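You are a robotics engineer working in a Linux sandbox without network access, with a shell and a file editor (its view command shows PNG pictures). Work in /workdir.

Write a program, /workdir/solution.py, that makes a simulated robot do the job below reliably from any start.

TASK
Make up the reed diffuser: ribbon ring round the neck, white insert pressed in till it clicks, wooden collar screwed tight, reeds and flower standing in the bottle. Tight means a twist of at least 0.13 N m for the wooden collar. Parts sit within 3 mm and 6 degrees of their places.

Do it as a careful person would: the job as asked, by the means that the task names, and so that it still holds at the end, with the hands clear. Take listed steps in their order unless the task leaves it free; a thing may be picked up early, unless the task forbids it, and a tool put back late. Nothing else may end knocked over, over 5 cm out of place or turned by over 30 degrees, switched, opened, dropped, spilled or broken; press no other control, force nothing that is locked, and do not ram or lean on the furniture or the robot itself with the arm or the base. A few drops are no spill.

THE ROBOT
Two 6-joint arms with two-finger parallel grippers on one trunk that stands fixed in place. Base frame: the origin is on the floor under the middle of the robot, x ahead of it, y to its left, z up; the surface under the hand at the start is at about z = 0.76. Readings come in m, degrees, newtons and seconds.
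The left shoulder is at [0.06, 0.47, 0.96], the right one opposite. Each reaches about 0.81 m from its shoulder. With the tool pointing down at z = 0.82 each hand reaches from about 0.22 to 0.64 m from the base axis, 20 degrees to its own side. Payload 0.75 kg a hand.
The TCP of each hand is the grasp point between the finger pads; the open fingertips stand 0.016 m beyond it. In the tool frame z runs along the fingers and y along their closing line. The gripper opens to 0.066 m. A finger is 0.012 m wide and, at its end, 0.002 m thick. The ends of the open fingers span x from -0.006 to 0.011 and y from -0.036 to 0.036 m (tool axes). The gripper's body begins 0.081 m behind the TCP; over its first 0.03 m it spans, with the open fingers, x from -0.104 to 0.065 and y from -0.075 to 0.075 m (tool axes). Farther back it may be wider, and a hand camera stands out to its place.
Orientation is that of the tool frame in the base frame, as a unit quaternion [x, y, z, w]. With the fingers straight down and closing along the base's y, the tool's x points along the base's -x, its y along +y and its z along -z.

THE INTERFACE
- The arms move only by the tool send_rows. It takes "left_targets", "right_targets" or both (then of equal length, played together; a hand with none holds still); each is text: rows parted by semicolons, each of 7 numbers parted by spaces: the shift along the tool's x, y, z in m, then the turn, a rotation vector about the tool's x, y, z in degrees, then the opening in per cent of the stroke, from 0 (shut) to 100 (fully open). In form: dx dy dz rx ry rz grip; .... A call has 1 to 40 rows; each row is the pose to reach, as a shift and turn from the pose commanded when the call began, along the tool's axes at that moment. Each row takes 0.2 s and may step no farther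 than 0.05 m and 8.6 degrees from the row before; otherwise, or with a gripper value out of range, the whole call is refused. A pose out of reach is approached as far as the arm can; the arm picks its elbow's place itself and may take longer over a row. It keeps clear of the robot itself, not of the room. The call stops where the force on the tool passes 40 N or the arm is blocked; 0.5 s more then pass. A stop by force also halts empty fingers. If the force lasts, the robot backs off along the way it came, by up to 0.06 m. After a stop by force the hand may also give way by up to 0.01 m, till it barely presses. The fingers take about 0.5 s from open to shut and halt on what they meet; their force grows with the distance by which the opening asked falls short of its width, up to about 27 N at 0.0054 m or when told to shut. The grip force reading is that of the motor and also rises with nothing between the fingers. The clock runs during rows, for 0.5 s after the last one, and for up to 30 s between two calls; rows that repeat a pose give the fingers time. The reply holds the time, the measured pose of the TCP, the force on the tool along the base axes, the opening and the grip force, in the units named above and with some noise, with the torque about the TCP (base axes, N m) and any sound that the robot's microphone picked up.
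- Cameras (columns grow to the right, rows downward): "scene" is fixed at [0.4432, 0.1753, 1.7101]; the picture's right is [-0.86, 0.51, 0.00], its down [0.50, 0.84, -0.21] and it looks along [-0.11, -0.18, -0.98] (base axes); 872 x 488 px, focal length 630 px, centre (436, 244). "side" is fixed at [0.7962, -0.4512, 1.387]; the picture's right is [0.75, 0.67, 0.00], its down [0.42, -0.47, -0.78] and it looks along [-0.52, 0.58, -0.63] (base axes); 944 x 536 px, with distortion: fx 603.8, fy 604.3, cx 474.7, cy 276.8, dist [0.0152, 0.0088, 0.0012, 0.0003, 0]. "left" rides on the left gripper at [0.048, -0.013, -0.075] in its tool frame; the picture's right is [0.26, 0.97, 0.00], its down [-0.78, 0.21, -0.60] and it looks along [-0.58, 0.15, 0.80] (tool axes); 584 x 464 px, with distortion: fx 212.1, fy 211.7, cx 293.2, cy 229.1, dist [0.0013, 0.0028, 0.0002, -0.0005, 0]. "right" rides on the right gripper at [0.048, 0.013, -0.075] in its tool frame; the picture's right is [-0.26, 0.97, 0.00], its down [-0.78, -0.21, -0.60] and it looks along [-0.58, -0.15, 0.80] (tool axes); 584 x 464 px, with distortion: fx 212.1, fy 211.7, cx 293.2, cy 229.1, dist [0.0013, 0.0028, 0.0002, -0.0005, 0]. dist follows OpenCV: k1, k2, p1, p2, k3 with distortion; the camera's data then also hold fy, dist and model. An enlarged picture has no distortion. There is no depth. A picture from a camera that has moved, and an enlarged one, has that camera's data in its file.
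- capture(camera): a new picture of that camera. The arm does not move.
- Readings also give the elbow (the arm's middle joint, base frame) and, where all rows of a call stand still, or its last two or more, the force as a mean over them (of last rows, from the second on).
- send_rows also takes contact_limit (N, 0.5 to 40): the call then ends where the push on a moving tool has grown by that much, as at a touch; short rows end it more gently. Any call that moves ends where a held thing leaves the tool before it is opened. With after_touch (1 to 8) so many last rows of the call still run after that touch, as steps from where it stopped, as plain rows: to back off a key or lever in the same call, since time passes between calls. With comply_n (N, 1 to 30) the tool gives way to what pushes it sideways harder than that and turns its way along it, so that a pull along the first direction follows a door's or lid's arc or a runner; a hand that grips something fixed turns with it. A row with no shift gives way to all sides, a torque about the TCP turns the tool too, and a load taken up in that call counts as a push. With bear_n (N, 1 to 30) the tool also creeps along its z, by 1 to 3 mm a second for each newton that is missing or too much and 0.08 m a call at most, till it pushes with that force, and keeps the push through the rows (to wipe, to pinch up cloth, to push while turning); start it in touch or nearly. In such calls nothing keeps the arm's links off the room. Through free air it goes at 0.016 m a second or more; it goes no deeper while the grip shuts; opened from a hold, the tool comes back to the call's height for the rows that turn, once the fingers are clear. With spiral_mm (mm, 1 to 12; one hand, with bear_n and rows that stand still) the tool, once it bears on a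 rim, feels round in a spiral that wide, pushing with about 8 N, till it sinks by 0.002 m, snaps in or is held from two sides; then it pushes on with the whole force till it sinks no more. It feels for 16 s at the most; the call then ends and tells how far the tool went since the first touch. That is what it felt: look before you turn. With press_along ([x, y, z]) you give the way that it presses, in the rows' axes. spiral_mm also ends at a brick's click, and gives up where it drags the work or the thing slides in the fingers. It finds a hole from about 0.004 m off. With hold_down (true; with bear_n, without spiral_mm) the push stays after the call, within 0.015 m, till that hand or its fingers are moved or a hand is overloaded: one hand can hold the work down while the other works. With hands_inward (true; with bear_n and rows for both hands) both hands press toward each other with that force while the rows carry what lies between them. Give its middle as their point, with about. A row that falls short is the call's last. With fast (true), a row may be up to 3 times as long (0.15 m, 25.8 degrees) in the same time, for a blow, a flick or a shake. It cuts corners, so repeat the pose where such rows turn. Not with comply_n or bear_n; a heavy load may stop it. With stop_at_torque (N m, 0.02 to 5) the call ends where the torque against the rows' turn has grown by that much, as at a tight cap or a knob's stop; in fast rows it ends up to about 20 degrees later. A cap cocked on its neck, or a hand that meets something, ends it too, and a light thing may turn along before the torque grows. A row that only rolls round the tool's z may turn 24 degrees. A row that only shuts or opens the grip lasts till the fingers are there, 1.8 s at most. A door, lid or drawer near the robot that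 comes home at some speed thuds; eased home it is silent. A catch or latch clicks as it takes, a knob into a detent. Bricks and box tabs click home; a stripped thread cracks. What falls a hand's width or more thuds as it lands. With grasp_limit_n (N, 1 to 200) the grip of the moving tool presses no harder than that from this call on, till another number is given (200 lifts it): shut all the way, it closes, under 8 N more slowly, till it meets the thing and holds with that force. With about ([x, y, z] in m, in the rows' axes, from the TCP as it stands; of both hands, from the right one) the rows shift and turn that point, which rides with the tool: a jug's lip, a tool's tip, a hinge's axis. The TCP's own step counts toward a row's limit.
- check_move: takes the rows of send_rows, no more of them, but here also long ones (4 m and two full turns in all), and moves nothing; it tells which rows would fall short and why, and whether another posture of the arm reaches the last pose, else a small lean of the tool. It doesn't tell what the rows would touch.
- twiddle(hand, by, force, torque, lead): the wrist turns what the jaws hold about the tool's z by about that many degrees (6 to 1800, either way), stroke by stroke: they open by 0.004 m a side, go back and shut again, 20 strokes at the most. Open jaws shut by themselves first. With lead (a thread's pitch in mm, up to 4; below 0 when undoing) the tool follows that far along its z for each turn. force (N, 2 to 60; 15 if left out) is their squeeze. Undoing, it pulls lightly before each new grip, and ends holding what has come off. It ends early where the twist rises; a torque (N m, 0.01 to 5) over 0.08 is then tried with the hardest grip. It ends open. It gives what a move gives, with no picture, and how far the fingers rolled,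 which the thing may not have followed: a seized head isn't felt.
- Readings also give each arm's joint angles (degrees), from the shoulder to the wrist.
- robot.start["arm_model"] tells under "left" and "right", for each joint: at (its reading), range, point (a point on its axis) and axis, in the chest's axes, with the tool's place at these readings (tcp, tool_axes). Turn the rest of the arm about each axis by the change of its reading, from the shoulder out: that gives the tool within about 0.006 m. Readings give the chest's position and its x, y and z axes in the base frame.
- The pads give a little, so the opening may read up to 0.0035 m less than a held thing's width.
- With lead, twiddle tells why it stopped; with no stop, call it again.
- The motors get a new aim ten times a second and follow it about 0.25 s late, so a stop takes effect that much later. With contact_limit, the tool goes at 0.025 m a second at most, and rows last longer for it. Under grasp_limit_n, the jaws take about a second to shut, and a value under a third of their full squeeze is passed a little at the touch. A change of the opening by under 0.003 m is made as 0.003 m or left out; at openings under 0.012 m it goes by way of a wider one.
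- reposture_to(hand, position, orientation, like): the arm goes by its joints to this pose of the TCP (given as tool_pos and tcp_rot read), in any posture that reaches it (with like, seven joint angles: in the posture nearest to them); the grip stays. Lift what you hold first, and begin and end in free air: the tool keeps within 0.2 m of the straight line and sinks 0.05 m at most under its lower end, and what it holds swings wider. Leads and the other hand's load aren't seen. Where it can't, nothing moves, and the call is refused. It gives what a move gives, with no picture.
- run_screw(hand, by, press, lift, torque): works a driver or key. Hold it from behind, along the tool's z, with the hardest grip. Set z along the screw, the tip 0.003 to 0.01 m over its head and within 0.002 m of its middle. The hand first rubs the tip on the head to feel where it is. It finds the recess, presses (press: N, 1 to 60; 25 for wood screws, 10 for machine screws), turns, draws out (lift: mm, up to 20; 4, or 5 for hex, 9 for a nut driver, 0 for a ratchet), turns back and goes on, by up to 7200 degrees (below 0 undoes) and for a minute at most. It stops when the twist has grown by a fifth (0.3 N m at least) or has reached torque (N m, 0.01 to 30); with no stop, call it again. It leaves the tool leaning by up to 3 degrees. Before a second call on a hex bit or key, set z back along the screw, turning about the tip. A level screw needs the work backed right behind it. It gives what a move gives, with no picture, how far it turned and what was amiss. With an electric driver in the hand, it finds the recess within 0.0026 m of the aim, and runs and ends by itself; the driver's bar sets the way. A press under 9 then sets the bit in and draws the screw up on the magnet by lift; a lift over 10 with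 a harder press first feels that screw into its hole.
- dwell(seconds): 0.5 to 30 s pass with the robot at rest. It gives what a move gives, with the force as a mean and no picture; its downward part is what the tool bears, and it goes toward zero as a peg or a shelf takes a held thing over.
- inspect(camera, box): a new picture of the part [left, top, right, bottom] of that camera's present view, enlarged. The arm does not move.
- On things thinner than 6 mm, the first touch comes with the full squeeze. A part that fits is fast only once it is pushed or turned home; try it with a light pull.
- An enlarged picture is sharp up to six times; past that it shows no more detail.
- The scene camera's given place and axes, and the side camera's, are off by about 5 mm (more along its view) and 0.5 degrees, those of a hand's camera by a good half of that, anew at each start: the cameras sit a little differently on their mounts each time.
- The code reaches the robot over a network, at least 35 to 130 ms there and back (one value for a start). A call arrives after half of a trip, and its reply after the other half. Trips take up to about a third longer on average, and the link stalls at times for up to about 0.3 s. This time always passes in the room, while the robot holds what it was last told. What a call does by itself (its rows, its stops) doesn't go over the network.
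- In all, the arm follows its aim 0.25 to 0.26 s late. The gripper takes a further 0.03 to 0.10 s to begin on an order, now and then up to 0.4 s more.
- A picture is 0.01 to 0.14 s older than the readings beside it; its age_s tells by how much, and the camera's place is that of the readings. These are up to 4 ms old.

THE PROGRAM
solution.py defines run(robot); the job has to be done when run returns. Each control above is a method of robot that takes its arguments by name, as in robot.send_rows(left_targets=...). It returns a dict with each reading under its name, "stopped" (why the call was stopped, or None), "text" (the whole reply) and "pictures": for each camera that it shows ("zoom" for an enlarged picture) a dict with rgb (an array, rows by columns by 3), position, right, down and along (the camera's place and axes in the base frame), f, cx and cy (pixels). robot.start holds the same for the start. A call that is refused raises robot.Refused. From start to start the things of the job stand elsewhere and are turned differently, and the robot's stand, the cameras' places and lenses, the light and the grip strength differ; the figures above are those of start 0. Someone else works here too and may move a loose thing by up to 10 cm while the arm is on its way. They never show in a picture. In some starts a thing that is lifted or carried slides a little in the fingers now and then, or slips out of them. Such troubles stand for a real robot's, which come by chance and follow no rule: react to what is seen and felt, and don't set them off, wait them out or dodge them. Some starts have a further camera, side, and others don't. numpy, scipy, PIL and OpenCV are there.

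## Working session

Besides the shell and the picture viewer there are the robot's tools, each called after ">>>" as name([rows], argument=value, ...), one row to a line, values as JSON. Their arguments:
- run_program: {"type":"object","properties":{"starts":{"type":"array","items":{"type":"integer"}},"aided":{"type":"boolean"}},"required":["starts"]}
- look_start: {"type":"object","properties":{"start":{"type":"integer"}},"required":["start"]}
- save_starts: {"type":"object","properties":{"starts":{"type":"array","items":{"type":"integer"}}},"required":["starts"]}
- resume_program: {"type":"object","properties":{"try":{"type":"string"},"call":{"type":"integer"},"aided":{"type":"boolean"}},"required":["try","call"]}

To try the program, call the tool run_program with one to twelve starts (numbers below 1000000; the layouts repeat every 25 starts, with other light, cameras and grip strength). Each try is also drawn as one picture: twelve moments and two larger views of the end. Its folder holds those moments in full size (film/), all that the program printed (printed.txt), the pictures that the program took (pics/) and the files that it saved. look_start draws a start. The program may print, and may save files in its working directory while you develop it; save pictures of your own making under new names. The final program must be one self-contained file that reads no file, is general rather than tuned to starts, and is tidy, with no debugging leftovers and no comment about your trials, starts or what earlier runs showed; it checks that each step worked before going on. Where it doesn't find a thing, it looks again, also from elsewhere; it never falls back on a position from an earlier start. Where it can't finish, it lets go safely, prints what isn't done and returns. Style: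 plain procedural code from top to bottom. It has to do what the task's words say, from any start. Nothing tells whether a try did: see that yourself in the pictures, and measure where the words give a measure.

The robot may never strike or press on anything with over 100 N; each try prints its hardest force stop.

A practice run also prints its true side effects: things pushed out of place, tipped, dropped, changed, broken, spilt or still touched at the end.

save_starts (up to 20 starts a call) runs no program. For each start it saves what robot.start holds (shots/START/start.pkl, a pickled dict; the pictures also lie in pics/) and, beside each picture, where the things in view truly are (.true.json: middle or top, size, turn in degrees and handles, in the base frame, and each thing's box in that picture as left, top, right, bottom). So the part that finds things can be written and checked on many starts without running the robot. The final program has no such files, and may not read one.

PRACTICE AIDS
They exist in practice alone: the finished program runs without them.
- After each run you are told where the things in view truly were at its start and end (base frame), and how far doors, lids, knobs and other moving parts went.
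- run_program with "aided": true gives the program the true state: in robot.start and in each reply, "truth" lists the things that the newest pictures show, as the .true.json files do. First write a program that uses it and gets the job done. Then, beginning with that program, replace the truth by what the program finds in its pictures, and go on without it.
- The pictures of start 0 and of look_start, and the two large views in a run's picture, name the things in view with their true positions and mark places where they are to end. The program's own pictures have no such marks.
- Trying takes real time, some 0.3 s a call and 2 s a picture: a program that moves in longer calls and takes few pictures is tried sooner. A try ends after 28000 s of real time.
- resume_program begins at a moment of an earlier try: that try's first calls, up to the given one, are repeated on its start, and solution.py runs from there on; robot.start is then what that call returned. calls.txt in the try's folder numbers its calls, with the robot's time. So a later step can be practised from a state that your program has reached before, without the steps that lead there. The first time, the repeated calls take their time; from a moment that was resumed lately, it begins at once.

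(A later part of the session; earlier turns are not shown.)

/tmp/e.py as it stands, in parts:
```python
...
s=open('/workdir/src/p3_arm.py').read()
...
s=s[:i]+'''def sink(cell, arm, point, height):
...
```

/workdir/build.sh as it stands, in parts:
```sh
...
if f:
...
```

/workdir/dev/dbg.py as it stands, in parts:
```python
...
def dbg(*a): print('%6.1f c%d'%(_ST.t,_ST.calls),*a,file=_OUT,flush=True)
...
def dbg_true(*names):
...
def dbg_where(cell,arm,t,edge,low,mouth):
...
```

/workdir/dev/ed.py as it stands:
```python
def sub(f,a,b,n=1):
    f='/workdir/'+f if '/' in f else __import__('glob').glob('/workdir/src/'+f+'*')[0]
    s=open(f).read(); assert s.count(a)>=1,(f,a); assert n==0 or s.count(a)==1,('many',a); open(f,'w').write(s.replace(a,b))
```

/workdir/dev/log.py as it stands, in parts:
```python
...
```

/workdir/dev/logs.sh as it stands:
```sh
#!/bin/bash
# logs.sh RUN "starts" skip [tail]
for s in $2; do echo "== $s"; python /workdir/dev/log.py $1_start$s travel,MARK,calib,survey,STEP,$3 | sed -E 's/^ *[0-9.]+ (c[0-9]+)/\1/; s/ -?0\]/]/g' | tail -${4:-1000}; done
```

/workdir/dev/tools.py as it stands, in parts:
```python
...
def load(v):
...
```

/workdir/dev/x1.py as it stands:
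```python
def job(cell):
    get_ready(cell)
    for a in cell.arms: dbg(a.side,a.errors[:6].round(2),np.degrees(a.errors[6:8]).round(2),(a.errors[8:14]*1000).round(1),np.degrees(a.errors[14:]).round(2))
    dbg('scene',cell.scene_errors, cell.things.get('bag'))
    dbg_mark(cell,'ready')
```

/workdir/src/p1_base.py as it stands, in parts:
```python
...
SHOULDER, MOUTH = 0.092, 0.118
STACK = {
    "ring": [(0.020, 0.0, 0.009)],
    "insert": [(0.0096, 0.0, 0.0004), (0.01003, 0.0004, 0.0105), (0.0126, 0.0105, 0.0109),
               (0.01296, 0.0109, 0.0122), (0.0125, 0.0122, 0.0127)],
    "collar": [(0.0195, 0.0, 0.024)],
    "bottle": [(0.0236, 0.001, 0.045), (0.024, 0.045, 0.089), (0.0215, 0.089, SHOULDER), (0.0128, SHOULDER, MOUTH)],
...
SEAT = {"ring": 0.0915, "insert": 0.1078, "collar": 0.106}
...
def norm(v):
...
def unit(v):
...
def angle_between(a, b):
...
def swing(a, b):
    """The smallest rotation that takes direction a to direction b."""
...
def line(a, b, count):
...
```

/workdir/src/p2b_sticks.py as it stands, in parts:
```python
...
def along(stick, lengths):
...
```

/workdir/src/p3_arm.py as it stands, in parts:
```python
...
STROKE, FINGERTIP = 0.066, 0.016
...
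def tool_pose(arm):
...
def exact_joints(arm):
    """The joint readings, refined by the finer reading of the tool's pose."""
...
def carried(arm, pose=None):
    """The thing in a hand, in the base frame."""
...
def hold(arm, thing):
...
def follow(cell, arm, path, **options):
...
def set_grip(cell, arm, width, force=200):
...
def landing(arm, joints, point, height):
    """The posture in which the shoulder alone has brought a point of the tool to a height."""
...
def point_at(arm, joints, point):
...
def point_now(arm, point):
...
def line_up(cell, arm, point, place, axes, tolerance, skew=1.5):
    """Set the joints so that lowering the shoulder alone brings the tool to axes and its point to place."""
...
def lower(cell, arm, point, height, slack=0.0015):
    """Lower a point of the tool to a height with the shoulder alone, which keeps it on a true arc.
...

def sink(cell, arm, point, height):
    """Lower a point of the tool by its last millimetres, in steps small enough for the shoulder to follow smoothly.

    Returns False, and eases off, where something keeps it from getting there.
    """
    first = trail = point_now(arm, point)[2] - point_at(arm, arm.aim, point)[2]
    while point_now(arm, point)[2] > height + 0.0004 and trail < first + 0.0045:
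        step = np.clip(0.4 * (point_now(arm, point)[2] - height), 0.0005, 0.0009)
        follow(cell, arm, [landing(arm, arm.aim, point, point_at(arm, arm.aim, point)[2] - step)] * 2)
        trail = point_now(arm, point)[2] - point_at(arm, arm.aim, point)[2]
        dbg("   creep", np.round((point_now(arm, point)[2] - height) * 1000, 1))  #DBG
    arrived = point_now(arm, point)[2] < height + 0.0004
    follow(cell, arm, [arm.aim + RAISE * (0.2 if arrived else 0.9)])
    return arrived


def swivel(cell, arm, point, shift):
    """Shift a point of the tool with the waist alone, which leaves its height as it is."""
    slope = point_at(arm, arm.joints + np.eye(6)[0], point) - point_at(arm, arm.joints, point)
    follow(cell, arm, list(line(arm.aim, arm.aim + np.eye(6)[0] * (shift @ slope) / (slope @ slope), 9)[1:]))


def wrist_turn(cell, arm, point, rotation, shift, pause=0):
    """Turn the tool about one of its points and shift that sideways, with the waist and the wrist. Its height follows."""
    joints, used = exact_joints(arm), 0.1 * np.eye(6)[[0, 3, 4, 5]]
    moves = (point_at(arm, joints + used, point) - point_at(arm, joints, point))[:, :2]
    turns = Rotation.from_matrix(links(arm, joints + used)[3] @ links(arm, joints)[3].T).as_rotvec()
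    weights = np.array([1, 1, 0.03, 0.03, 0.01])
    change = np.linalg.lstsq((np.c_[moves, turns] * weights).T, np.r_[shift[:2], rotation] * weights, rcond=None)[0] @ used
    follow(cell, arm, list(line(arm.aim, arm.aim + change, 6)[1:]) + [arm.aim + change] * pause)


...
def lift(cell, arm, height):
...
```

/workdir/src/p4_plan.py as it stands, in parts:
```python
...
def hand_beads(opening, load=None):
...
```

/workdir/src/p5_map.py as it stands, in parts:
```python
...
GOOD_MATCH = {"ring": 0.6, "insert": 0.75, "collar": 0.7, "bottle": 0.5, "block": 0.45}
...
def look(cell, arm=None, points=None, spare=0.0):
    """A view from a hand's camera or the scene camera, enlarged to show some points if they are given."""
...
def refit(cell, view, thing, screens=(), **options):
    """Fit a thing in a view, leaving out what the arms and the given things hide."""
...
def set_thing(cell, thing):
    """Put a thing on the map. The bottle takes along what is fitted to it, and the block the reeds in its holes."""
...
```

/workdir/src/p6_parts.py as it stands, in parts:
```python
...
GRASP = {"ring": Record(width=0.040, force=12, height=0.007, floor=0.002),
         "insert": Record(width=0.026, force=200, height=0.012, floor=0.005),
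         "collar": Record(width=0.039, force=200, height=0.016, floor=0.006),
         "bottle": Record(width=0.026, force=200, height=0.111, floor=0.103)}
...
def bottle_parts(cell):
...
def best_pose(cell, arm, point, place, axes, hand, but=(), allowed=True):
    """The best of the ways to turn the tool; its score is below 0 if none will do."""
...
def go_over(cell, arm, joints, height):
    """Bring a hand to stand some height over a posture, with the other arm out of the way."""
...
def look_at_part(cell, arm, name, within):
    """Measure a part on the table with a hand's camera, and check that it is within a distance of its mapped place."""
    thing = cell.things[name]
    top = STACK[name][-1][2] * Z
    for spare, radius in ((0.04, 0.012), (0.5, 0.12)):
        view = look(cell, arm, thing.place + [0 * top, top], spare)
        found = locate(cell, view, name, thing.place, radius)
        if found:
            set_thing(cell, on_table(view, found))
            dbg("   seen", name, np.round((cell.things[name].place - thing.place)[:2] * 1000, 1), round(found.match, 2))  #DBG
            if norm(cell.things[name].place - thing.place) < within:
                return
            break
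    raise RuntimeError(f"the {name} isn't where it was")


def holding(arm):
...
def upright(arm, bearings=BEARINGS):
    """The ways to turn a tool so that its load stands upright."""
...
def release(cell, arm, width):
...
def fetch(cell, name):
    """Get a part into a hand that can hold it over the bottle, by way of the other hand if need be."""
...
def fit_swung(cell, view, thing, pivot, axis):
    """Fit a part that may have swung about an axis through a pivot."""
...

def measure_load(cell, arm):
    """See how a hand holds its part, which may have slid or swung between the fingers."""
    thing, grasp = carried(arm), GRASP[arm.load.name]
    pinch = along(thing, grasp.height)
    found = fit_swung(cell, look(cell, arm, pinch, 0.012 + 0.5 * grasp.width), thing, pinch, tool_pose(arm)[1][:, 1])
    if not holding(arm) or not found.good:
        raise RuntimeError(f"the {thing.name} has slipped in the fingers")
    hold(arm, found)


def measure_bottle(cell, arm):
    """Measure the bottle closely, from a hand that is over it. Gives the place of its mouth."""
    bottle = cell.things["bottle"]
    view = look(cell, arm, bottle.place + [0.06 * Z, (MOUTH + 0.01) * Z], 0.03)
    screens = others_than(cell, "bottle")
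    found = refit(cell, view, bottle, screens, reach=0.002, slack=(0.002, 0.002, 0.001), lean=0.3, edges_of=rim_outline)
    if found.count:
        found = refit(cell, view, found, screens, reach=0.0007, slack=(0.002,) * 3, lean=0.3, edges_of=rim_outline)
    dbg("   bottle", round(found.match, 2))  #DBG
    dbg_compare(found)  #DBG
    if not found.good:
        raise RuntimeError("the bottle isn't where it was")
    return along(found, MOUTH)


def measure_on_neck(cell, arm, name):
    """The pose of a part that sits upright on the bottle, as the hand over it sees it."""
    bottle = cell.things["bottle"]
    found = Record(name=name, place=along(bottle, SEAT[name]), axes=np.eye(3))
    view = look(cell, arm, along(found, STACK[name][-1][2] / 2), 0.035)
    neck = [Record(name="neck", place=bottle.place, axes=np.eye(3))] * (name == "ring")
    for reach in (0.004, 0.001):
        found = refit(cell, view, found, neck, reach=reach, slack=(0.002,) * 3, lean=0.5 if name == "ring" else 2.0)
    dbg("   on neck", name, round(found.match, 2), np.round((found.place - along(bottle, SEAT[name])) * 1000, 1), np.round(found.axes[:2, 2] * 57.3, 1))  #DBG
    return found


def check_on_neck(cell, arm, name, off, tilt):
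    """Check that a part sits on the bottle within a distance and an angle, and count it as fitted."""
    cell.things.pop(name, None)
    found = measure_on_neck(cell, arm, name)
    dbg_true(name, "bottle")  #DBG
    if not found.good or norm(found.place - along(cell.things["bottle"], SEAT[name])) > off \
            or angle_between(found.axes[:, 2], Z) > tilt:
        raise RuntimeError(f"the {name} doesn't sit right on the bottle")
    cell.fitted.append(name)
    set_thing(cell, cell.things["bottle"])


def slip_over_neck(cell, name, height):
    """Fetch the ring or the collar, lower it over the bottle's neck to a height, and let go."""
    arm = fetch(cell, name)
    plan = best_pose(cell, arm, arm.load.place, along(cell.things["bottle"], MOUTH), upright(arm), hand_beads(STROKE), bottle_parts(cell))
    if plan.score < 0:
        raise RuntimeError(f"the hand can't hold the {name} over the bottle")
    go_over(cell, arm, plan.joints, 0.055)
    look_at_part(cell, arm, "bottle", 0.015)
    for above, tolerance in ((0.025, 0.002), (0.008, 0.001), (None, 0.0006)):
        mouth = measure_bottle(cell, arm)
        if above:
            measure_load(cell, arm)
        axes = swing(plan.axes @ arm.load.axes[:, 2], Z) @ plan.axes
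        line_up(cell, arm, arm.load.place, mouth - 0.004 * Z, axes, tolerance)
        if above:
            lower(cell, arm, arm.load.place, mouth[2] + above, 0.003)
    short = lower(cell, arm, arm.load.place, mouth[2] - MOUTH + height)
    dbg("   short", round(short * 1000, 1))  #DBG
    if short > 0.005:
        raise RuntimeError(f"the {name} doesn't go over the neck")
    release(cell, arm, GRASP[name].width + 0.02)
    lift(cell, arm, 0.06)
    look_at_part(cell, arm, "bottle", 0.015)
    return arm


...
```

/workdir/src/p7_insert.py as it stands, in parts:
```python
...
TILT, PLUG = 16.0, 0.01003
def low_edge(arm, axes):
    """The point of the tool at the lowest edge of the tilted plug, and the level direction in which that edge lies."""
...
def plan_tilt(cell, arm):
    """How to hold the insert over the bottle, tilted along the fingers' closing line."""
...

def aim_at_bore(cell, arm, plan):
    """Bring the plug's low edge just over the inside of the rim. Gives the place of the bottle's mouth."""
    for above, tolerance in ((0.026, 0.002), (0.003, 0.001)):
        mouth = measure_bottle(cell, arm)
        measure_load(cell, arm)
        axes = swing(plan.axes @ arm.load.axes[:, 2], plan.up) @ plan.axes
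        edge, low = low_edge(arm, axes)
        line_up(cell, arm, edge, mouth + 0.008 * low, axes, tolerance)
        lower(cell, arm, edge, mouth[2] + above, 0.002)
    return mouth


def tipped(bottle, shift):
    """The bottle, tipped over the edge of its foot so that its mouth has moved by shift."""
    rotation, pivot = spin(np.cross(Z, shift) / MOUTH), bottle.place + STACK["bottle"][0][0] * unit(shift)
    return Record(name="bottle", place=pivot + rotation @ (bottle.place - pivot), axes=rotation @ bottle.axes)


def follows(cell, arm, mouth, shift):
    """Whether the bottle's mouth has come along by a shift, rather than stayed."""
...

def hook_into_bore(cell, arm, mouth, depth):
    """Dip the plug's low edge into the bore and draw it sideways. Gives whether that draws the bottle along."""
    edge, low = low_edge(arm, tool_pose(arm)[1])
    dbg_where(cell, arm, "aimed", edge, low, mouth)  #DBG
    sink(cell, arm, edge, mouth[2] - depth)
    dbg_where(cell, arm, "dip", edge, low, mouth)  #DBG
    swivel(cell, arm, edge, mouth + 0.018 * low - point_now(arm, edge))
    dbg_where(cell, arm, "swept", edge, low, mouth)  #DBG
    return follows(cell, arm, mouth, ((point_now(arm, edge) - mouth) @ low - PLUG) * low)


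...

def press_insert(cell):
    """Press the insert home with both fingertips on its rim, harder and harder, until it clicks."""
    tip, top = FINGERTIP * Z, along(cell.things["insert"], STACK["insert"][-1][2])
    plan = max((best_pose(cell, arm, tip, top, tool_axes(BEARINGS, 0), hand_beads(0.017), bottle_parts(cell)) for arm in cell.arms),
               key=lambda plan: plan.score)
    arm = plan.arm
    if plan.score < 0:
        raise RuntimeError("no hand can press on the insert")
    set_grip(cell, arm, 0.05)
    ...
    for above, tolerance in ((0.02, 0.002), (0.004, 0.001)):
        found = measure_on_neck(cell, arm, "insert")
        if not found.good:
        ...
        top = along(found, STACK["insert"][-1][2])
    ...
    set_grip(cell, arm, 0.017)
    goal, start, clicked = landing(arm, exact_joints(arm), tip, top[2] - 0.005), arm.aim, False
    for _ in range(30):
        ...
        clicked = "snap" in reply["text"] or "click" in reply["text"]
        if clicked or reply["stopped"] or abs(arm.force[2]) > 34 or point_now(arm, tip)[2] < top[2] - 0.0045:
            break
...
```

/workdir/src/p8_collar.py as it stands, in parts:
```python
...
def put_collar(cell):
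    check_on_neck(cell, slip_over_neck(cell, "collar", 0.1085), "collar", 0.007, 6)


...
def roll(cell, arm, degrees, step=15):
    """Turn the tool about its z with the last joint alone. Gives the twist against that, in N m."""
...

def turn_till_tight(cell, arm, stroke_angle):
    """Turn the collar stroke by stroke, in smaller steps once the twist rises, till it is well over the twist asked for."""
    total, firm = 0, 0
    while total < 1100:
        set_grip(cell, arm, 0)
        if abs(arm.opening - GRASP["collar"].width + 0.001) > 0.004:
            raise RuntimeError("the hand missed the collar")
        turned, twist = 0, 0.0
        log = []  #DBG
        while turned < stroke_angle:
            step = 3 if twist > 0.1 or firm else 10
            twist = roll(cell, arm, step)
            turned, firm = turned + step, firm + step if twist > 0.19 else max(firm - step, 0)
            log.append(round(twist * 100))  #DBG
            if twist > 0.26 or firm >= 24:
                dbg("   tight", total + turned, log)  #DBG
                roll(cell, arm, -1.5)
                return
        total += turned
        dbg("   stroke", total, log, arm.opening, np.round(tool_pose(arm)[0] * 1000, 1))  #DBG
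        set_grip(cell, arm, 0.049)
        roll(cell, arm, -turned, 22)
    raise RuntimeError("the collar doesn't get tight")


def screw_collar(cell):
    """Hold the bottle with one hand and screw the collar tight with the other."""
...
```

View /workdir/v/a.png

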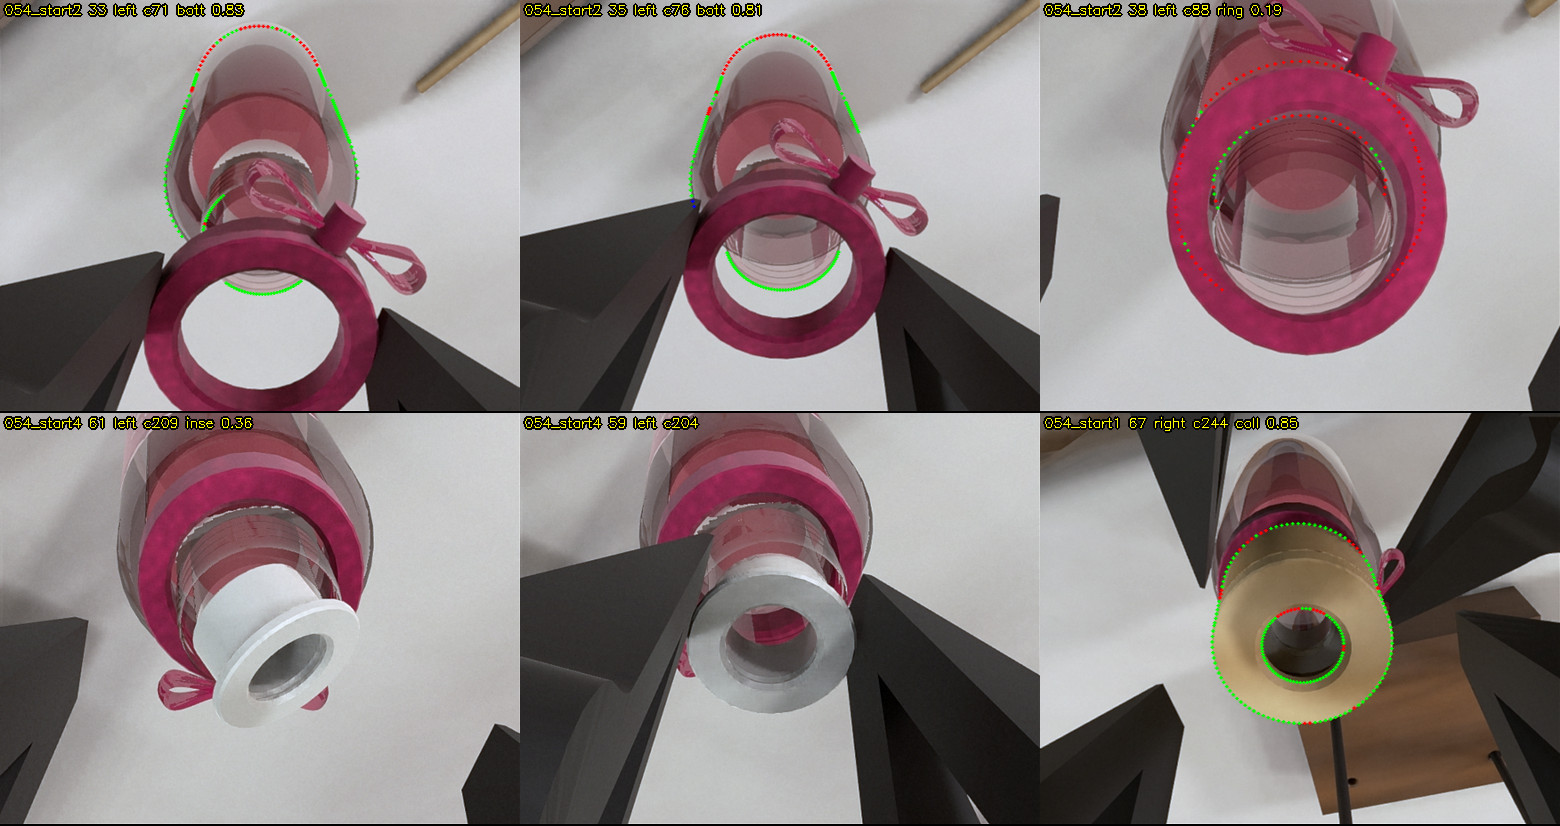

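```bash
cd /workdir; for s in 1 3 4; do echo == $s; python dev/log.py 054_start$s | grep -E "creep|aimed|dip|swept|follows|turned|back|TRUE ins|borne|TEXT" | sed -E 's/^ *[0-9.]+ //'; done; python dev/log.py 054_start2 | tail -12;  python dev/log.py 054_start1 | sed -n '/take collar/,/swung/p'
```

```text
== 1
c126 aimed [8.9 0.2 0.9] 15.5 (16, 0.887) (0, 0.819)
c127 creep 2.0 1.5 0.3
c131 dip [ 8.8 -0.5 -1.8] 15.6 (16, 0.885) (0, 0.819)
c133 swept [12.4 -0. -1.7] 15.6 (16, 0.885) (2, 0.82)
c134 follows [0.33 0.64] 3.2 3.1
c135 creep 0.9 0.8 0.8 0.7 0.6 0.6 0.5 0.4 0.4 0.3
c151 turned [15.9 1.2 -3.2] 6.0 (8, 0.881) (3, 0.82)
c152 creep 1.3 1.3 1.3 1.2 1.2 1.2 1.2 1.2 1.2 1.2
c164 back [12.6 -0.5 -3.3] 5.6 (8, 0.881) (1, 0.82)
c169 TRUE insert [ 0.367 -0.048 0.8685] yaw 29.0 tilt 0
c194 TEXT right heard: snap
== 3
c122 aimed [9. 1.9 2.1] 15.4 (16, 0.889) (0, 0.819)
c123 creep 1.8 1.8 1.7 1.8 1.6 1.6 1.6 1.5 1.5 1.5
c134 dip [ 9.3 1.9 -0.5] 15.4 (16, 0.887) (0, 0.819)
c136 swept [15.7 1.7 0.6] 15.3 (16, 0.888) (0, 0.819)
c137 follows [0.66 0.39] 0.2 6.3
c156 aimed [7.7 1.1 0.4] 16.3 (16, 0.888) (0, 0.819)
c157 creep 2.8 2.7 1.9 1.9 1.9 1.9 1.9 1.9
c166 dip [ 7.9 1.5 -1. ] 16.3 (17, 0.886) (0, 0.819)
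c168 swept [ 9.9 0.9 -0.6] 16.3 (17, 0.887) (1, 0.819)
c169 follows [0.6 0.64] 1.4 0.5
c187 aimed [8.7 0.3 4.1] 15.9 (16, 0.891) (0, 0.819)
c188 creep 7.5 7.2 6.3 3.3 3.3 3.2 2.8 2.7 2.7 2.6 2.4 2.4
c201 dip [ 8.2 1.7 -1.6] 15.9 (17, 0.886) (1, 0.819)
c203 swept [ 9.7 1.2 -1.5] 16.0 (18, 0.886) (1, 0.819)
c204 follows [0.42 0.69] 2.2 0.6
c205 creep 1.1 1.1 1.1 1.1 1.1 1.1 1.0 1.0 1.0
c220 turned [15.8 -0.5 -0.5] 7.0 (9, 0.886) (3, 0.82)
c221 creep 4.0 4.0 4.0 3.6 3.4 3.5
c229 back [14.9 1. -1.5] 6.3 (12, 0.885) (2, 0.82)
c234 TRUE insert [0.408 0.049 0.8685] yaw -142.0 tilt 0
c235 TRUE insert [0.408 0.049 0.8685] yaw -142.0 tilt 0
== 4
c122 aimed [ 8. -0.6 4.5] 16.1 (15, 0.892) (0, 0.819)
c123 creep 5.2 4.4 4.2 1.3 1.3 1.3 1.3 1.5 1.5 1.5 1.6 1.6 1.6 1.6
c138 dip [ 8.7 -3.3 -0.5] 16.1 (15, 0.887) (0, 0.819)
c140 swept [16.5 -1. 1.5] 16.1 (15, 0.889) (0, 0.819)
c141 follows [0.78 0.44] 0.4 7.2
c159 aimed [ 8.2 -1.2 0.4] 15.9 (15, 0.888) (0, 0.819)
c160 creep 1.9 1.9 1.9 1.8 1.6 1.5 1.3 1.1 1.0 -0.5
c171 dip [ 7.7 0.4 -3.7] 16.0 (15, 0.884) (0, 0.819)
c173 swept [13.2 -0.3 -3.2] 15.9 (15, 0.884) (2, 0.82)
c174 follows [0.43 0.74] 4.8 3.8
c175 creep 1.2 1.2 1.1 1.0 1.0 0.8 0.8 0.8 0.7 0.7
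c191 turned [18.2 0.9 -3.8] 6.6 (6, 0.882) (4, 0.821)
c192 creep 0.7 0.8 0.8 0.8 0.8 0.8 0.5 0.4 0.4 0.6
c204 back [11.7 -0.7 -2.6] 6.5 (6, 0.883) (1, 0.82)
c209 TRUE insert [0.489 0.086 0.8755] yaw -130.0 tilt 36
c210 TRUE insert [0.489 0.086 0.8755] yaw -130.0 tilt 36
 117.1 c76 CMP bottle [ 9.9 4. -1.8] 0.5 0
 117.1 c76 line_up [0.2 -0.7 -0] [-0.8 -0.4 -0] [-2.3 1 -0] [0.3 -0.5 -0]
 125.3 c83 short -5.1
 127.8 c87 seen bottle [ 3.8 -2. ] 0.57
 127.8 c88 on neck ring 0.19 [-1.7 0.6 0.3] [0. 0.1]
 127.8 c88 TRUE ring [0.4408 0.0816 0.8695] yaw -142.0 tilt 30
 127.8 c88 TRUE bottle [0.442 0.08 0.76 ] yaw 36.0 tilt 0
 127.8 c88 ERR the ring doesn't sit right on the bottle
 127.8 c89 TRUE ring [0.4408 0.0816 0.8695] yaw -142.0 tilt 30
 127.8 c89 TRUE insert [ 0.391 -0.13 0.7595] yaw 104.0 tilt 0
 127.8 c89 TRUE collar [0.249 0.109 0.76 ] yaw 96.0 tilt 0
 127.8 c89 TRUE bottle [0.442 0.08 0.76 ] yaw 36.0 tilt 0
 232.8 c196 take collar left [ 32. 22. 119. 1. 27. 5.] 10 1.96
 233.9 c197 travel right 0 2 [ -8. -29. 108. 2. 82. -11.] [0.056 0.221]
 237.4 c198 travel left 0 2 [ 32. 14. 119. 1. 27. 5.] [0.222 0.047]
 240.4 c200 seen collar [-0.4 -1.1] 0.98
 240.4 c200 line_up [-0.7 -5 -0] [-1.9 4 -0] [0.9 0.2 -0]
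 246.1 c205 seen collar [-0. 0.] 0.99
 246.1 c205 line_up [3.1 0.4 -0] [-1.1 -0.5 -0]
 251.1 c210 at grasp [-0.6338 0.996 -1.5155]
 252.6 c211 opening 0.0374
 254.2 c212 travel left 6 3 [59. 42. 47. 1. 75. 2.] [0.065 0.044]
 258.4 c214 seen bottle [-0.4 -0.2] 0.73
 258.4 c215 bottle 0.71
 258.4 c215 CMP bottle [1.7 3.6 0.4] 0.5 0
 258.4 c216 swung collar 0.93 [-0.3 -0. -0.2] [-1.6 1.9]
```

```bash
cd /workdir
python - <<'E'
exec(open('/workdir/dev/ed.py').read())
def between(f,a,b,new):
    f=__import__('glob').glob('/workdir/src/'+f+'*')[0]; s=open(f).read(); i=s.index(a); j=s.index(b,i+1) if b else len(s); open(f,'w').write(s[:i]+new+s[j:])
open('/workdir/dev/ed.py','a').write('''def between(f,a,b,new):
    f=__import__('glob').glob('/workdir/src/'+f+'*')[0]; s=open(f).read(); i=s.index(a); j=s.index(b,i+1) if b else len(s); open(f,'w').write(s[:i]+new+s[j:])
''')
between('p3','def sink(','def wrist_turn(','''def sink(cell, arm, point, height):
    """Lower a point of the tool by its last millimetres, pressing with a few newtons at most on what it meets."""
    def trail():
        return point_now(arm, point)[2] - point_at(arm, arm.aim, point)[2]

    def shift_aim(rise):
        follow(cell, arm, [landing(arm, arm.aim, point, point_at(arm, arm.aim, point)[2] + rise)] * 2)

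    free = trail()
    while point_now(arm, point)[2] > height + 0.0004 and trail() < free + 0.0035:
        shift_aim(-np.clip(0.5 * (point_now(arm, point)[2] - height), 0.0009, 0.0018))
        dbg("   creep", np.round((point_now(arm, point)[2] - height) * 1000, 1))  #DBG
    shift_aim(max(trail() - free, 0) + 0.001)


def swivel(cell, arm, point, place, tolerance=0.002):
    """Bring a point of the tool toward a place with the waist alone, which leaves its height as it is."""
    way = unit(point_at(arm, arm.joints + np.eye(6)[0], point) - point_at(arm, arm.joints, point))
    for _ in range(4):
        miss = (place - point_now(arm, point)) @ way
        if abs(miss) < tolerance:
            break
        degrees = np.degrees(miss / norm((place - arm.shoulder)[:2]))
        follow(cell, arm, list(line(arm.aim, arm.aim + np.eye(6)[0] * degrees, 7)[1:]))


''')
sub('p3',"def wrist_turn(cell, arm, point, rotation, shift, pause=0):","def wrist_turn(cell, arm, point, rotation, shift):")
sub('p3',"[1:]) + [arm.aim + change] * pause)","[1:]))")
sub('p6',"height=0.012, floor=0.005)","height=0.012, floor=0.0072)")
sub('p6',"""            if norm(cell.things[name].place - thing.place) < within:
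                return
""","""            if norm(cell.things[name].place - thing.place) < within:
                return found
""")
between('p6','def measure_on_neck(',None,'''def measure_on_neck(cell, arm, name):
    """The pose of a part that sits about upright on the bottle, as the hand over it sees it, and how far above its seat."""
    bottle = look_at_part(cell, arm, "bottle", 0.015)
    seat, best = along(bottle, SEAT[name]), None
    view = look(cell, arm, seat + STACK[name][-1][2] / 2 * Z, 0.035)
    neck = [Record(name="neck", place=bottle.place, axes=np.eye(3))] * (name == "ring")
    for rise in (0, 0.005):
        found = Record(name=name, place=seat + rise * Z, axes=np.eye(3))
        for reach in (0.004, 0.001):
            found = refit(cell, view, found, neck, reach=reach, slack=(0.002,) * 3, lean=0.5 if name == "ring" else 3.0)
        if best is None or found.match > best.match + 0.05:
            best = found
    best.rise = (best.place - seat)[2]
    best.good = best.match > GOOD_MATCH[name] - 0.15 and norm((best.place - seat)[:2]) < 0.004
    dbg("   on neck", name, round(best.match, 2), np.round((best.place - seat) * 1000, 1), np.round(best.axes[:2, 2] * 57.3, 1))  #DBG
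    return best


def check_on_neck(cell, arm, name, rise, tilt):
    """Check that a part sits on the bottle, no higher and no more tilted than given, and count it as fitted."""
    cell.things.pop(name, None)
    found = measure_on_neck(cell, arm, name)
    dbg_true(name)  #DBG
    if not found.good or found.rise > rise or angle_between(found.axes[:, 2], Z) > tilt:
        raise RuntimeError(f"the {name} doesn't sit right on the bottle")
    cell.fitted.append(name)
    set_thing(cell, cell.things["bottle"])


def enter_neck(cell, arm, plan):
    """Line a ring or collar up with the bottle's mouth and lower it a little over the rim. Gives the mouth, or None if it caught."""
    look_at_part(cell, arm, "bottle", 0.015)
    for above, tolerance in ((0.025, 0.002), (0.007, 0.001), (-0.005, 0.0005)):
        mouth = measure_bottle(cell, arm)
        if above > 0:
            measure_load(cell, arm)
        axes = swing(plan.axes @ arm.load.axes[:, 2], Z) @ plan.axes
        line_up(cell, arm, arm.load.place, mouth, axes, tolerance)
        short = lower(cell, arm, arm.load.place, mouth[2] + above, 0.002 if above > 0 else 0.001)
    thought, found = carried(arm), fit_load(cell, arm)
    dbg("   entered", round(short * 1000, 1), np.round((thought.place - mouth) * 1000, 1))  #DBG
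    if short < 0.0025 and angle_between(found.axes[:, 2], thought.axes[:, 2]) < 8 and (found.place - thought.place)[2] < 0.003:
        return mouth
    lift(cell, arm, 0.05)
    return None


def slip_over_neck(cell, name, height):
    """Fetch the ring or the collar, lower it over the bottle's neck to a height, and let go."""
    arm = fetch(cell, name)
    plan = best_pose(cell, arm, arm.load.place, along(cell.things["bottle"], MOUTH), upright(arm), hand_beads(STROKE), bottle_parts(cell))
    if plan.score < 0:
        raise RuntimeError(f"the hand can't hold the {name} over the bottle")
    go_over(cell, arm, plan.joints, 0.055)
    for _ in range(4):
        mouth = enter_neck(cell, arm, plan)
        if mouth is not None:
            break
    if mouth is None or lower(cell, arm, arm.load.place, mouth[2] - MOUTH + height) > 0.005:
        raise RuntimeError(f"the {name} doesn't go over the neck")
    release(cell, arm, GRASP[name].width + 0.02)
    lift(cell, arm, 0.06)
    return arm


def put_ring(cell):
    check_on_neck(cell, slip_over_neck(cell, "ring", SHOULDER + 0.002), "ring", 0.003, 6)
''')
between('p6','def measure_load(','def measure_bottle(','''def fit_load(cell, arm):
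    thing, grasp = carried(arm), GRASP[arm.load.name]
    pinch = along(thing, grasp.height)
    return fit_swung(cell, look(cell, arm, pinch, 0.012 + 0.5 * grasp.width), thing, pinch, tool_pose(arm)[1][:, 1])


def measure_load(cell, arm):
    """See how a hand holds its part, which may have slid or swung between the fingers."""
    found = fit_load(cell, arm)
    if not holding(arm) or not found.good:
        raise RuntimeError(f"the {found.name} has slipped in the fingers")
    hold(arm, found)


''')
between('p7','def aim_at_bore(','def tipped(','''def aim_at_bore(cell, arm, plan):
    """Bring the plug's low edge just over the bore. Gives the place of the bottle's mouth."""
    look_at_part(cell, arm, "bottle", 0.015)
    for above, tolerance in ((0.026, 0.002), (0.006, 0.0012), (0.002, 0.0008)):
        if above > 0.002:
            mouth = measure_bottle(cell, arm)
            measure_load(cell, arm)
        axes = swing(plan.axes @ arm.load.axes[:, 2], plan.up) @ plan.axes
        edge, low = low_edge(arm, axes)
        line_up(cell, arm, edge, mouth + 0.0058 * low, axes, tolerance, skew=1.5 if above > 0.002 else 3)
        lower(cell, arm, edge, mouth[2] + above, 0.002)
    return mouth


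''')
between('p7','def hook_into_bore(','def press_insert(','''def hook_into_bore(cell, arm, mouth):
    """Dip the plug's low edge into the bore and draw it sideways. Gives whether that draws the bottle along."""
    edge, low = low_edge(arm, tool_pose(arm)[1])
    dbg_where(cell, arm, "aimed", edge, low, mouth)  #DBG
    sink(cell, arm, edge, mouth[2] - 0.0022)
    dbg_where(cell, arm, "dip", edge, low, mouth)  #DBG
    if point_now(arm, edge)[2] > mouth[2] - 0.001:
        return False
    swivel(cell, arm, edge, mouth + 0.0165 * low)
    dbg_where(cell, arm, "swept", edge, low, mouth)  #DBG
    return follows(cell, arm, mouth, ((point_now(arm, edge) - mouth) @ low - PLUG) * low)


def right_in_bore(cell, arm, mouth):
    """Turn the hooked insert upright, which sinks it, and let the bottle back onto its foot. Gives whether it is well in."""
    edge, low = low_edge(arm, tool_pose(arm)[1])
    sink(cell, arm, edge, mouth[2] - 0.002)
    for out in (0.0165,) * 6 + (0.012,):
        wrist_turn(cell, arm, edge, np.radians(2) * np.cross(low, Z), 0.5 * (mouth + out * low - point_now(arm, edge)))
    dbg_where(cell, arm, "turned", edge, low, mouth)  #DBG
    sink(cell, arm, edge, mouth[2] - 0.006)
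    swivel(cell, arm, edge, mouth + 0.0105 * low, 0.003)
    dbg_where(cell, arm, "back", edge, low, mouth)  #DBG
    return point_now(arm, edge)[2] < mouth[2] - 0.0042


def put_insert(cell):
    arm = fetch(cell, "insert")
    plan = plan_tilt(cell, arm)
    go_over(cell, arm, plan.joints, 0.055)
    for _ in range(6):
        mouth = aim_at_bore(cell, arm, plan)
        if hook_into_bore(cell, arm, mouth) and right_in_bore(cell, arm, mouth):
            break
        lift(cell, arm, 0.045)
    else:
        raise RuntimeError("the insert doesn't find the bore")
    release(cell, arm, arm.opening + 0.006)
    lift(cell, arm, 0.03)
    set_grip(cell, arm, 0.05)
    check_on_neck(cell, arm, "insert", 0.008, 8)


''')
sub('p7','''    look_at_part(cell, arm, "bottle", 0.015)
    for above, tolerance in ((0.02, 0.002), (0.004, 0.001)):''','''    for above, tolerance in ((0.025, 0.002), (0.004, 0.001)):''')
sub('p7',"goal, start, clicked = landing(arm, exact_joints(arm), tip, top[2] - 0.005), arm.aim, False","home, start, clicked = top[2] - max(found.rise, 0), arm.aim, False\n    goal = landing(arm, exact_joints(arm), tip, home - 0.005)")
sub('p7',"point_now(arm, tip)[2] < top[2] - 0.0045","point_now(arm, tip)[2] < home - 0.0045")
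sub('p8','"collar", 0.007, 6)','"collar", 0.006, 6)')
between('p8','def turn_till_tight(','def screw_collar(','''def turn_till_tight(cell, arm, stroke_angle):
    """Turn the collar stroke by stroke, in smaller steps once the twist rises, till it is well over the twist asked for."""
    total, firm, twists = 0, 0, [0.04]
    while total < 1100:
        set_grip(cell, arm, 0)
        if abs(arm.opening - GRASP["collar"].width + 0.001) > 0.004:
            raise RuntimeError("the hand missed the collar")
        turned, rise = 0, 0.0
        while turned < stroke_angle:
            step = 3 if rise > 0.06 or firm else 10
            twists.append(roll(cell, arm, step))
            rise = twists[-1] - min(np.median(twists), 0.12)
            turned, firm = turned + step, firm + step if rise > 0.16 else max(firm - step, 0)
            if rise > 0.21 or firm >= 15:
                dbg("   tight", total + turned, round(np.median(twists), 3), np.round(twists[-14:], 2))  #DBG
                roll(cell, arm, -1.5)
                return
        total += turned
        dbg("   stroke", total, np.round(twists[-6:], 2), arm.opening, np.round(tool_pose(arm)[0] * 1000, 1))  #DBG
        set_grip(cell, arm, 0.049)
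        roll(cell, arm, -turned, 22)
    raise RuntimeError("the collar doesn't get tight")


''')
E
./build.sh x30
```

```text
(no output)
```

>>> run_program(starts=[2,4,7,10], aided=true)

```text
start 2: the program ran to its end; ended at 140 s after 98 calls; force stops 0; side effects: rd ring is still touched; picture: runs/055_start2/film.png
truly, at the start (base frame, m): diffuser bottle middle [0.442, 0.08, 0.819], turned 37.0 degrees; ribbon ring middle [0.345, 0.209, 0.764], turned -168.0 degrees; reed middle [0.308, 0.047, 0.859], turned -89.0 degrees; reed middle [0.31, -0.028, 0.859], turned -89.0 degrees; reed middle [0.36, 0.049, 0.859], turned -89.0 degrees; wood flower middle [0.446, 0.246, 0.771], turned -168.0 degrees; neck insert middle [0.391, -0.13, 0.766], turned 104.0 degrees; wooden collar middle [0.249, 0.109, 0.772], turned 96.0 degrees; reed block middle [0.335, 0.01, 0.777], turned -89.0 degrees; fern gift bow middle [0.603, 0.291, 0.986], turned -88.0 degrees; 35 dollar hang tag middle [0.392, 0.348, 0.76], turned 175.0 degrees; fern gift bag front handle middle [0.621, 0.295, 1.003], turned -88.0 degrees; 50 dollar hang tag middle [0.449, 0.343, 0.76], turned 178.0 degrees; clear cap middle [0.65, 0.259, 0.934], turned -85.0 degrees; 25 dollar hang tag middle [0.238, 0.387, 0.76], turned 177.0 degrees; fern gift bag back handle middle [0.667, 0.3, 1.009], turned -90.0 degrees
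truly, at the end (base frame, m): diffuser bottle middle [0.442, 0.08, 0.819], turned 37.0 degrees; ribbon ring middle [0.442, 0.081, 0.925], turned -151.0 degrees; reed middle [0.308, 0.047, 0.859], turned -89.0 degrees; reed middle [0.31, -0.028, 0.859], turned -89.0 degrees; reed middle [0.36, 0.049, 0.859], turned -89.0 degrees; wood flower middle [0.446, 0.246, 0.771], turned -168.0 degrees; neck insert middle [0.391, -0.13, 0.766], turned 104.0 degrees; wooden collar middle [0.249, 0.109, 0.772], turned 96.0 degrees; reed block middle [0.335, 0.01, 0.777], turned -89.0 degrees; clear cap middle [0.65, 0.259, 0.934], turned -85.0 degrees; fern gift bow middle [0.603, 0.291, 0.986], turned -88.0 degrees; body mist bottle middle [0.65, 0.259, 0.855], turned -85.0 degrees; fern gift bag front handle middle [0.621, 0.295, 1.003], turned -88.0 degrees; peony gift bow middle [0.704, 0.142, 0.791], turned -28.0 degrees; packed bath pouf middle [0.596, 0.317, 0.815], turned -86.0 degrees; fern gift bag middle [0.636, 0.301, 0.861]
put_ring the left hand can't reach far enough

start 4: the program ran to its end; ended at 152 s after 104 calls; force stops 0; side effects: rd ring is still touched; picture: runs/055_start4/film.png
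truly, at the start (base frame, m): diffuser bottle middle [0.489, 0.086, 0.819], turned -109.0 degrees; ribbon ring middle [0.327, 0.234, 0.764], turned 123.0 degrees; reed middle [0.443, -0.045, 0.859], turned -70.0 degrees; reed middle [0.468, -0.116, 0.859], turned -70.0 degrees; reed middle [0.492, -0.028, 0.859], turned -70.0 degrees; wood flower middle [0.346, 0.141, 0.771], turned -101.0 degrees; neck insert middle [0.348, -0.01, 0.766], turned -133.0 degrees; wooden collar middle [0.359, -0.124, 0.772], turned 9.0 degrees; reed block middle [0.48, -0.072, 0.777], turned -70.0 degrees; fern gift bow middle [0.653, 0.241, 0.986], turned -88.0 degrees; 25 dollar hang tag middle [0.288, 0.337, 0.76], turned 177.0 degrees; 35 dollar hang tag middle [0.345, 0.337, 0.76], turned 180.0 degrees; fern gift bag front handle middle [0.671, 0.245, 1.003], turned -88.0 degrees; 50 dollar hang tag middle [0.402, 0.337, 0.76], turned -177.0 degrees; fern gift bag back handle middle [0.717, 0.25, 1.009], turned -90.0 degrees; tape roll middle [0.661, -0.28, 0.769], turned -90.0 degrees
truly, at the end (base frame, m): diffuser bottle middle [0.489, 0.086, 0.819], turned -109.0 degrees; ribbon ring middle [0.492, 0.081, 0.925], turned 48.0 degrees; reed middle [0.443, -0.045, 0.859], turned -70.0 degrees; reed middle [0.468, -0.116, 0.859], turned -70.0 degrees; reed middle [0.492, -0.028, 0.859], turned -70.0 degrees; wood flower middle [0.346, 0.141, 0.771], turned -101.0 degrees; neck insert middle [0.348, -0.01, 0.766], turned -133.0 degrees; wooden collar middle [0.359, -0.124, 0.772], turned 9.0 degrees; reed block middle [0.48, -0.072, 0.777], turned -70.0 degrees; fern gift bow middle [0.653, 0.241, 0.986], turned -88.0 degrees; fern gift bag front handle middle [0.671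, 0.245, 1.003], turned -88.0 degrees; body mist bottle middle [0.7, 0.209, 0.855], turned -85.0 degrees; packed bath pouf middle [0.646, 0.267, 0.815], turned -86.0 degrees; fern gift bag middle [0.686, 0.251, 0.861]; fern gift bag back handle middle [0.717, 0.25, 1.009], turned -90.0 degrees; tulle frill middle [0.737, 0.23, 0.975]
put_ring the bottle isn't where it was

start 7: the program ran to its end; ended at 136 s after 76 calls; force stops 0; side effects: none; picture: runs/055_start7/film.png
truly, at the start (base frame, m): diffuser bottle middle [0.44, -0.081, 0.819], turned -111.0 degrees; ribbon ring middle [0.294, 0.225, 0.765], turned 154.0 degrees; reed middle [0.285, -0.007, 0.859], turned -103.0 degrees; reed middle [0.268, -0.08, 0.859], turned -103.0 degrees; reed middle [0.336, -0.019, 0.859], turned -103.0 degrees; wood flower middle [0.51, -0.207, 0.771], turned -88.0 degrees; neck insert middle [0.274, 0.059, 0.766], turned 124.0 degrees; wooden collar middle [0.381, 0.054, 0.772], turned 3.0 degrees; fern gift bow middle [0.603, 0.191, 0.986], turned -88.0 degrees; reed block middle [0.302, -0.05, 0.777], turned -103.0 degrees; fern gift bag front handle middle [0.621, 0.195, 1.003], turned -88.0 degrees; clear cap middle [0.65, 0.159, 0.934], turned -86.0 degrees; fern gift bag back handle middle [0.667, 0.2, 1.009], turned -90.0 degrees; 50 dollar hang tag middle [0.353, 0.287, 0.76], turned -177.0 degrees; 35 dollar hang tag middle [0.295, 0.287, 0.76], turned 180.0 degrees; bottle cap middle [0.644, 0.233, 0.914], turned -83.0 degrees
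truly, at the end (base frame, m): diffuser bottle middle [0.44, -0.081, 0.819], turned -111.0 degrees; ribbon ring middle [0.306, 0.145, 0.764], turned -161.0 degrees; reed middle [0.285, -0.007, 0.859], turned -103.0 degrees; reed middle [0.268, -0.08, 0.859], turned -103.0 degrees; reed middle [0.336, -0.019, 0.859], turned -103.0 degrees; wood flower middle [0.51, -0.207, 0.771], turned -88.0 degrees; neck insert middle [0.274, 0.059, 0.766], turned 124.0 degrees; wooden collar middle [0.381, 0.054, 0.772], turned 3.0 degrees; 35 dollar hang tag middle [0.295, 0.287, 0.76], turned 180.0 degrees; 50 dollar hang tag middle [0.353, 0.287, 0.76], turned -177.0 degrees; reed block middle [0.302, -0.05, 0.777], turned -103.0 degrees; 25 dollar hang tag middle [0.238, 0.287, 0.76], turned 177.0 degrees; packed bath pouf middle [0.596, 0.217, 0.815], turned -86.0 degrees; fern gift bag middle [0.636, 0.201, 0.861]; body mist bottle middle [0.65, 0.159, 0.855], turned -86.0 degrees; fern gift bow middle [0.603, 0.191, 0.986], turned -88.0 degrees
put_ring no hand can bring the ring to the bottle

start 10: the program ran to its end; ended at 290 s after 257 calls; force stops 0; side effects: none; picture: runs/055_start10/film.png
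truly, at the start (base frame, m): diffuser bottle middle [0.481, -0.008, 0.819], turned -59.0 degrees; ribbon ring middle [0.343, -0.029, 0.764], turned 79.0 degrees; reed middle [0.415, -0.133, 0.859], turned -91.0 degrees; reed middle [0.415, -0.208, 0.859], turned -91.0 degrees; reed middle [0.467, -0.133, 0.859], turned -91.0 degrees; wood flower middle [0.579, -0.283, 0.772], turned 151.0 degrees; neck insert middle [0.282, -0.038, 0.766], turned -138.0 degrees; wooden collar middle [0.287, -0.136, 0.772], turned -133.0 degrees; 35 dollar hang tag middle [0.345, 0.137, 0.76], turned 180.0 degrees; 25 dollar hang tag middle [0.288, 0.137, 0.76], turned 177.0 degrees; 50 dollar hang tag middle [0.402, 0.137, 0.76], turned -177.0 degrees; reed block middle [0.441, -0.171, 0.777], turned -91.0 degrees; fern gift bow middle [0.653, 0.041, 0.986], turned -88.0 degrees; fern gift bag front handle middle [0.671, 0.045, 1.003], turned -88.0 degrees; packed bath pouf middle [0.646, 0.067, 0.815], turned -86.0 degrees; bottle cap middle [0.694, 0.083, 0.914], turned -83.0 degrees
truly, at the end (base frame, m): diffuser bottle middle [0.445, -0.035, 0.819], turned -45.0 degrees; ribbon ring middle [0.444, -0.037, 0.856], turned -26.0 degrees; reed middle [0.415, -0.133, 0.859], turned -91.0 degrees; reed middle [0.415, -0.208, 0.859], turned -91.0 degrees; reed middle [0.467, -0.133, 0.859], turned -91.0 degrees; wood flower middle [0.579, -0.283, 0.772], turned 151.0 degrees; neck insert middle [0.445, -0.035, 0.875], turned -131.0 degrees; wooden collar middle [0.287, -0.136, 0.772], turned -133.0 degrees; reed block middle [0.441, -0.171, 0.777], turned -91.0 degrees; fern gift bow middle [0.653, 0.041, 0.986], turned -88.0 degrees; 50 dollar hang tag middle [0.402, 0.137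, 0.76], turned -177.0 degrees; packed bath pouf middle [0.646, 0.067, 0.815], turned -86.0 degrees; 35 dollar hang tag middle [0.345, 0.137, 0.76], turned 180.0 degrees; clear cap middle [0.7, 0.009, 0.934], turned -86.0 degrees; fern gift bag front handle middle [0.671, 0.045, 1.003], turned -88.0 degrees; fern gift bag middle [0.686, 0.051, 0.861]
put_insert the insert doesn't sit right on the bottle
```

```bash
cd /workdir; dev/logs.sh 055 "2 4 7 10" "line_up,creep,seen,grasp,opening,CMP,swung,stroke, bottle 0,aimed" 34
```

```text
== 2

== 4

== 7

== 10
```

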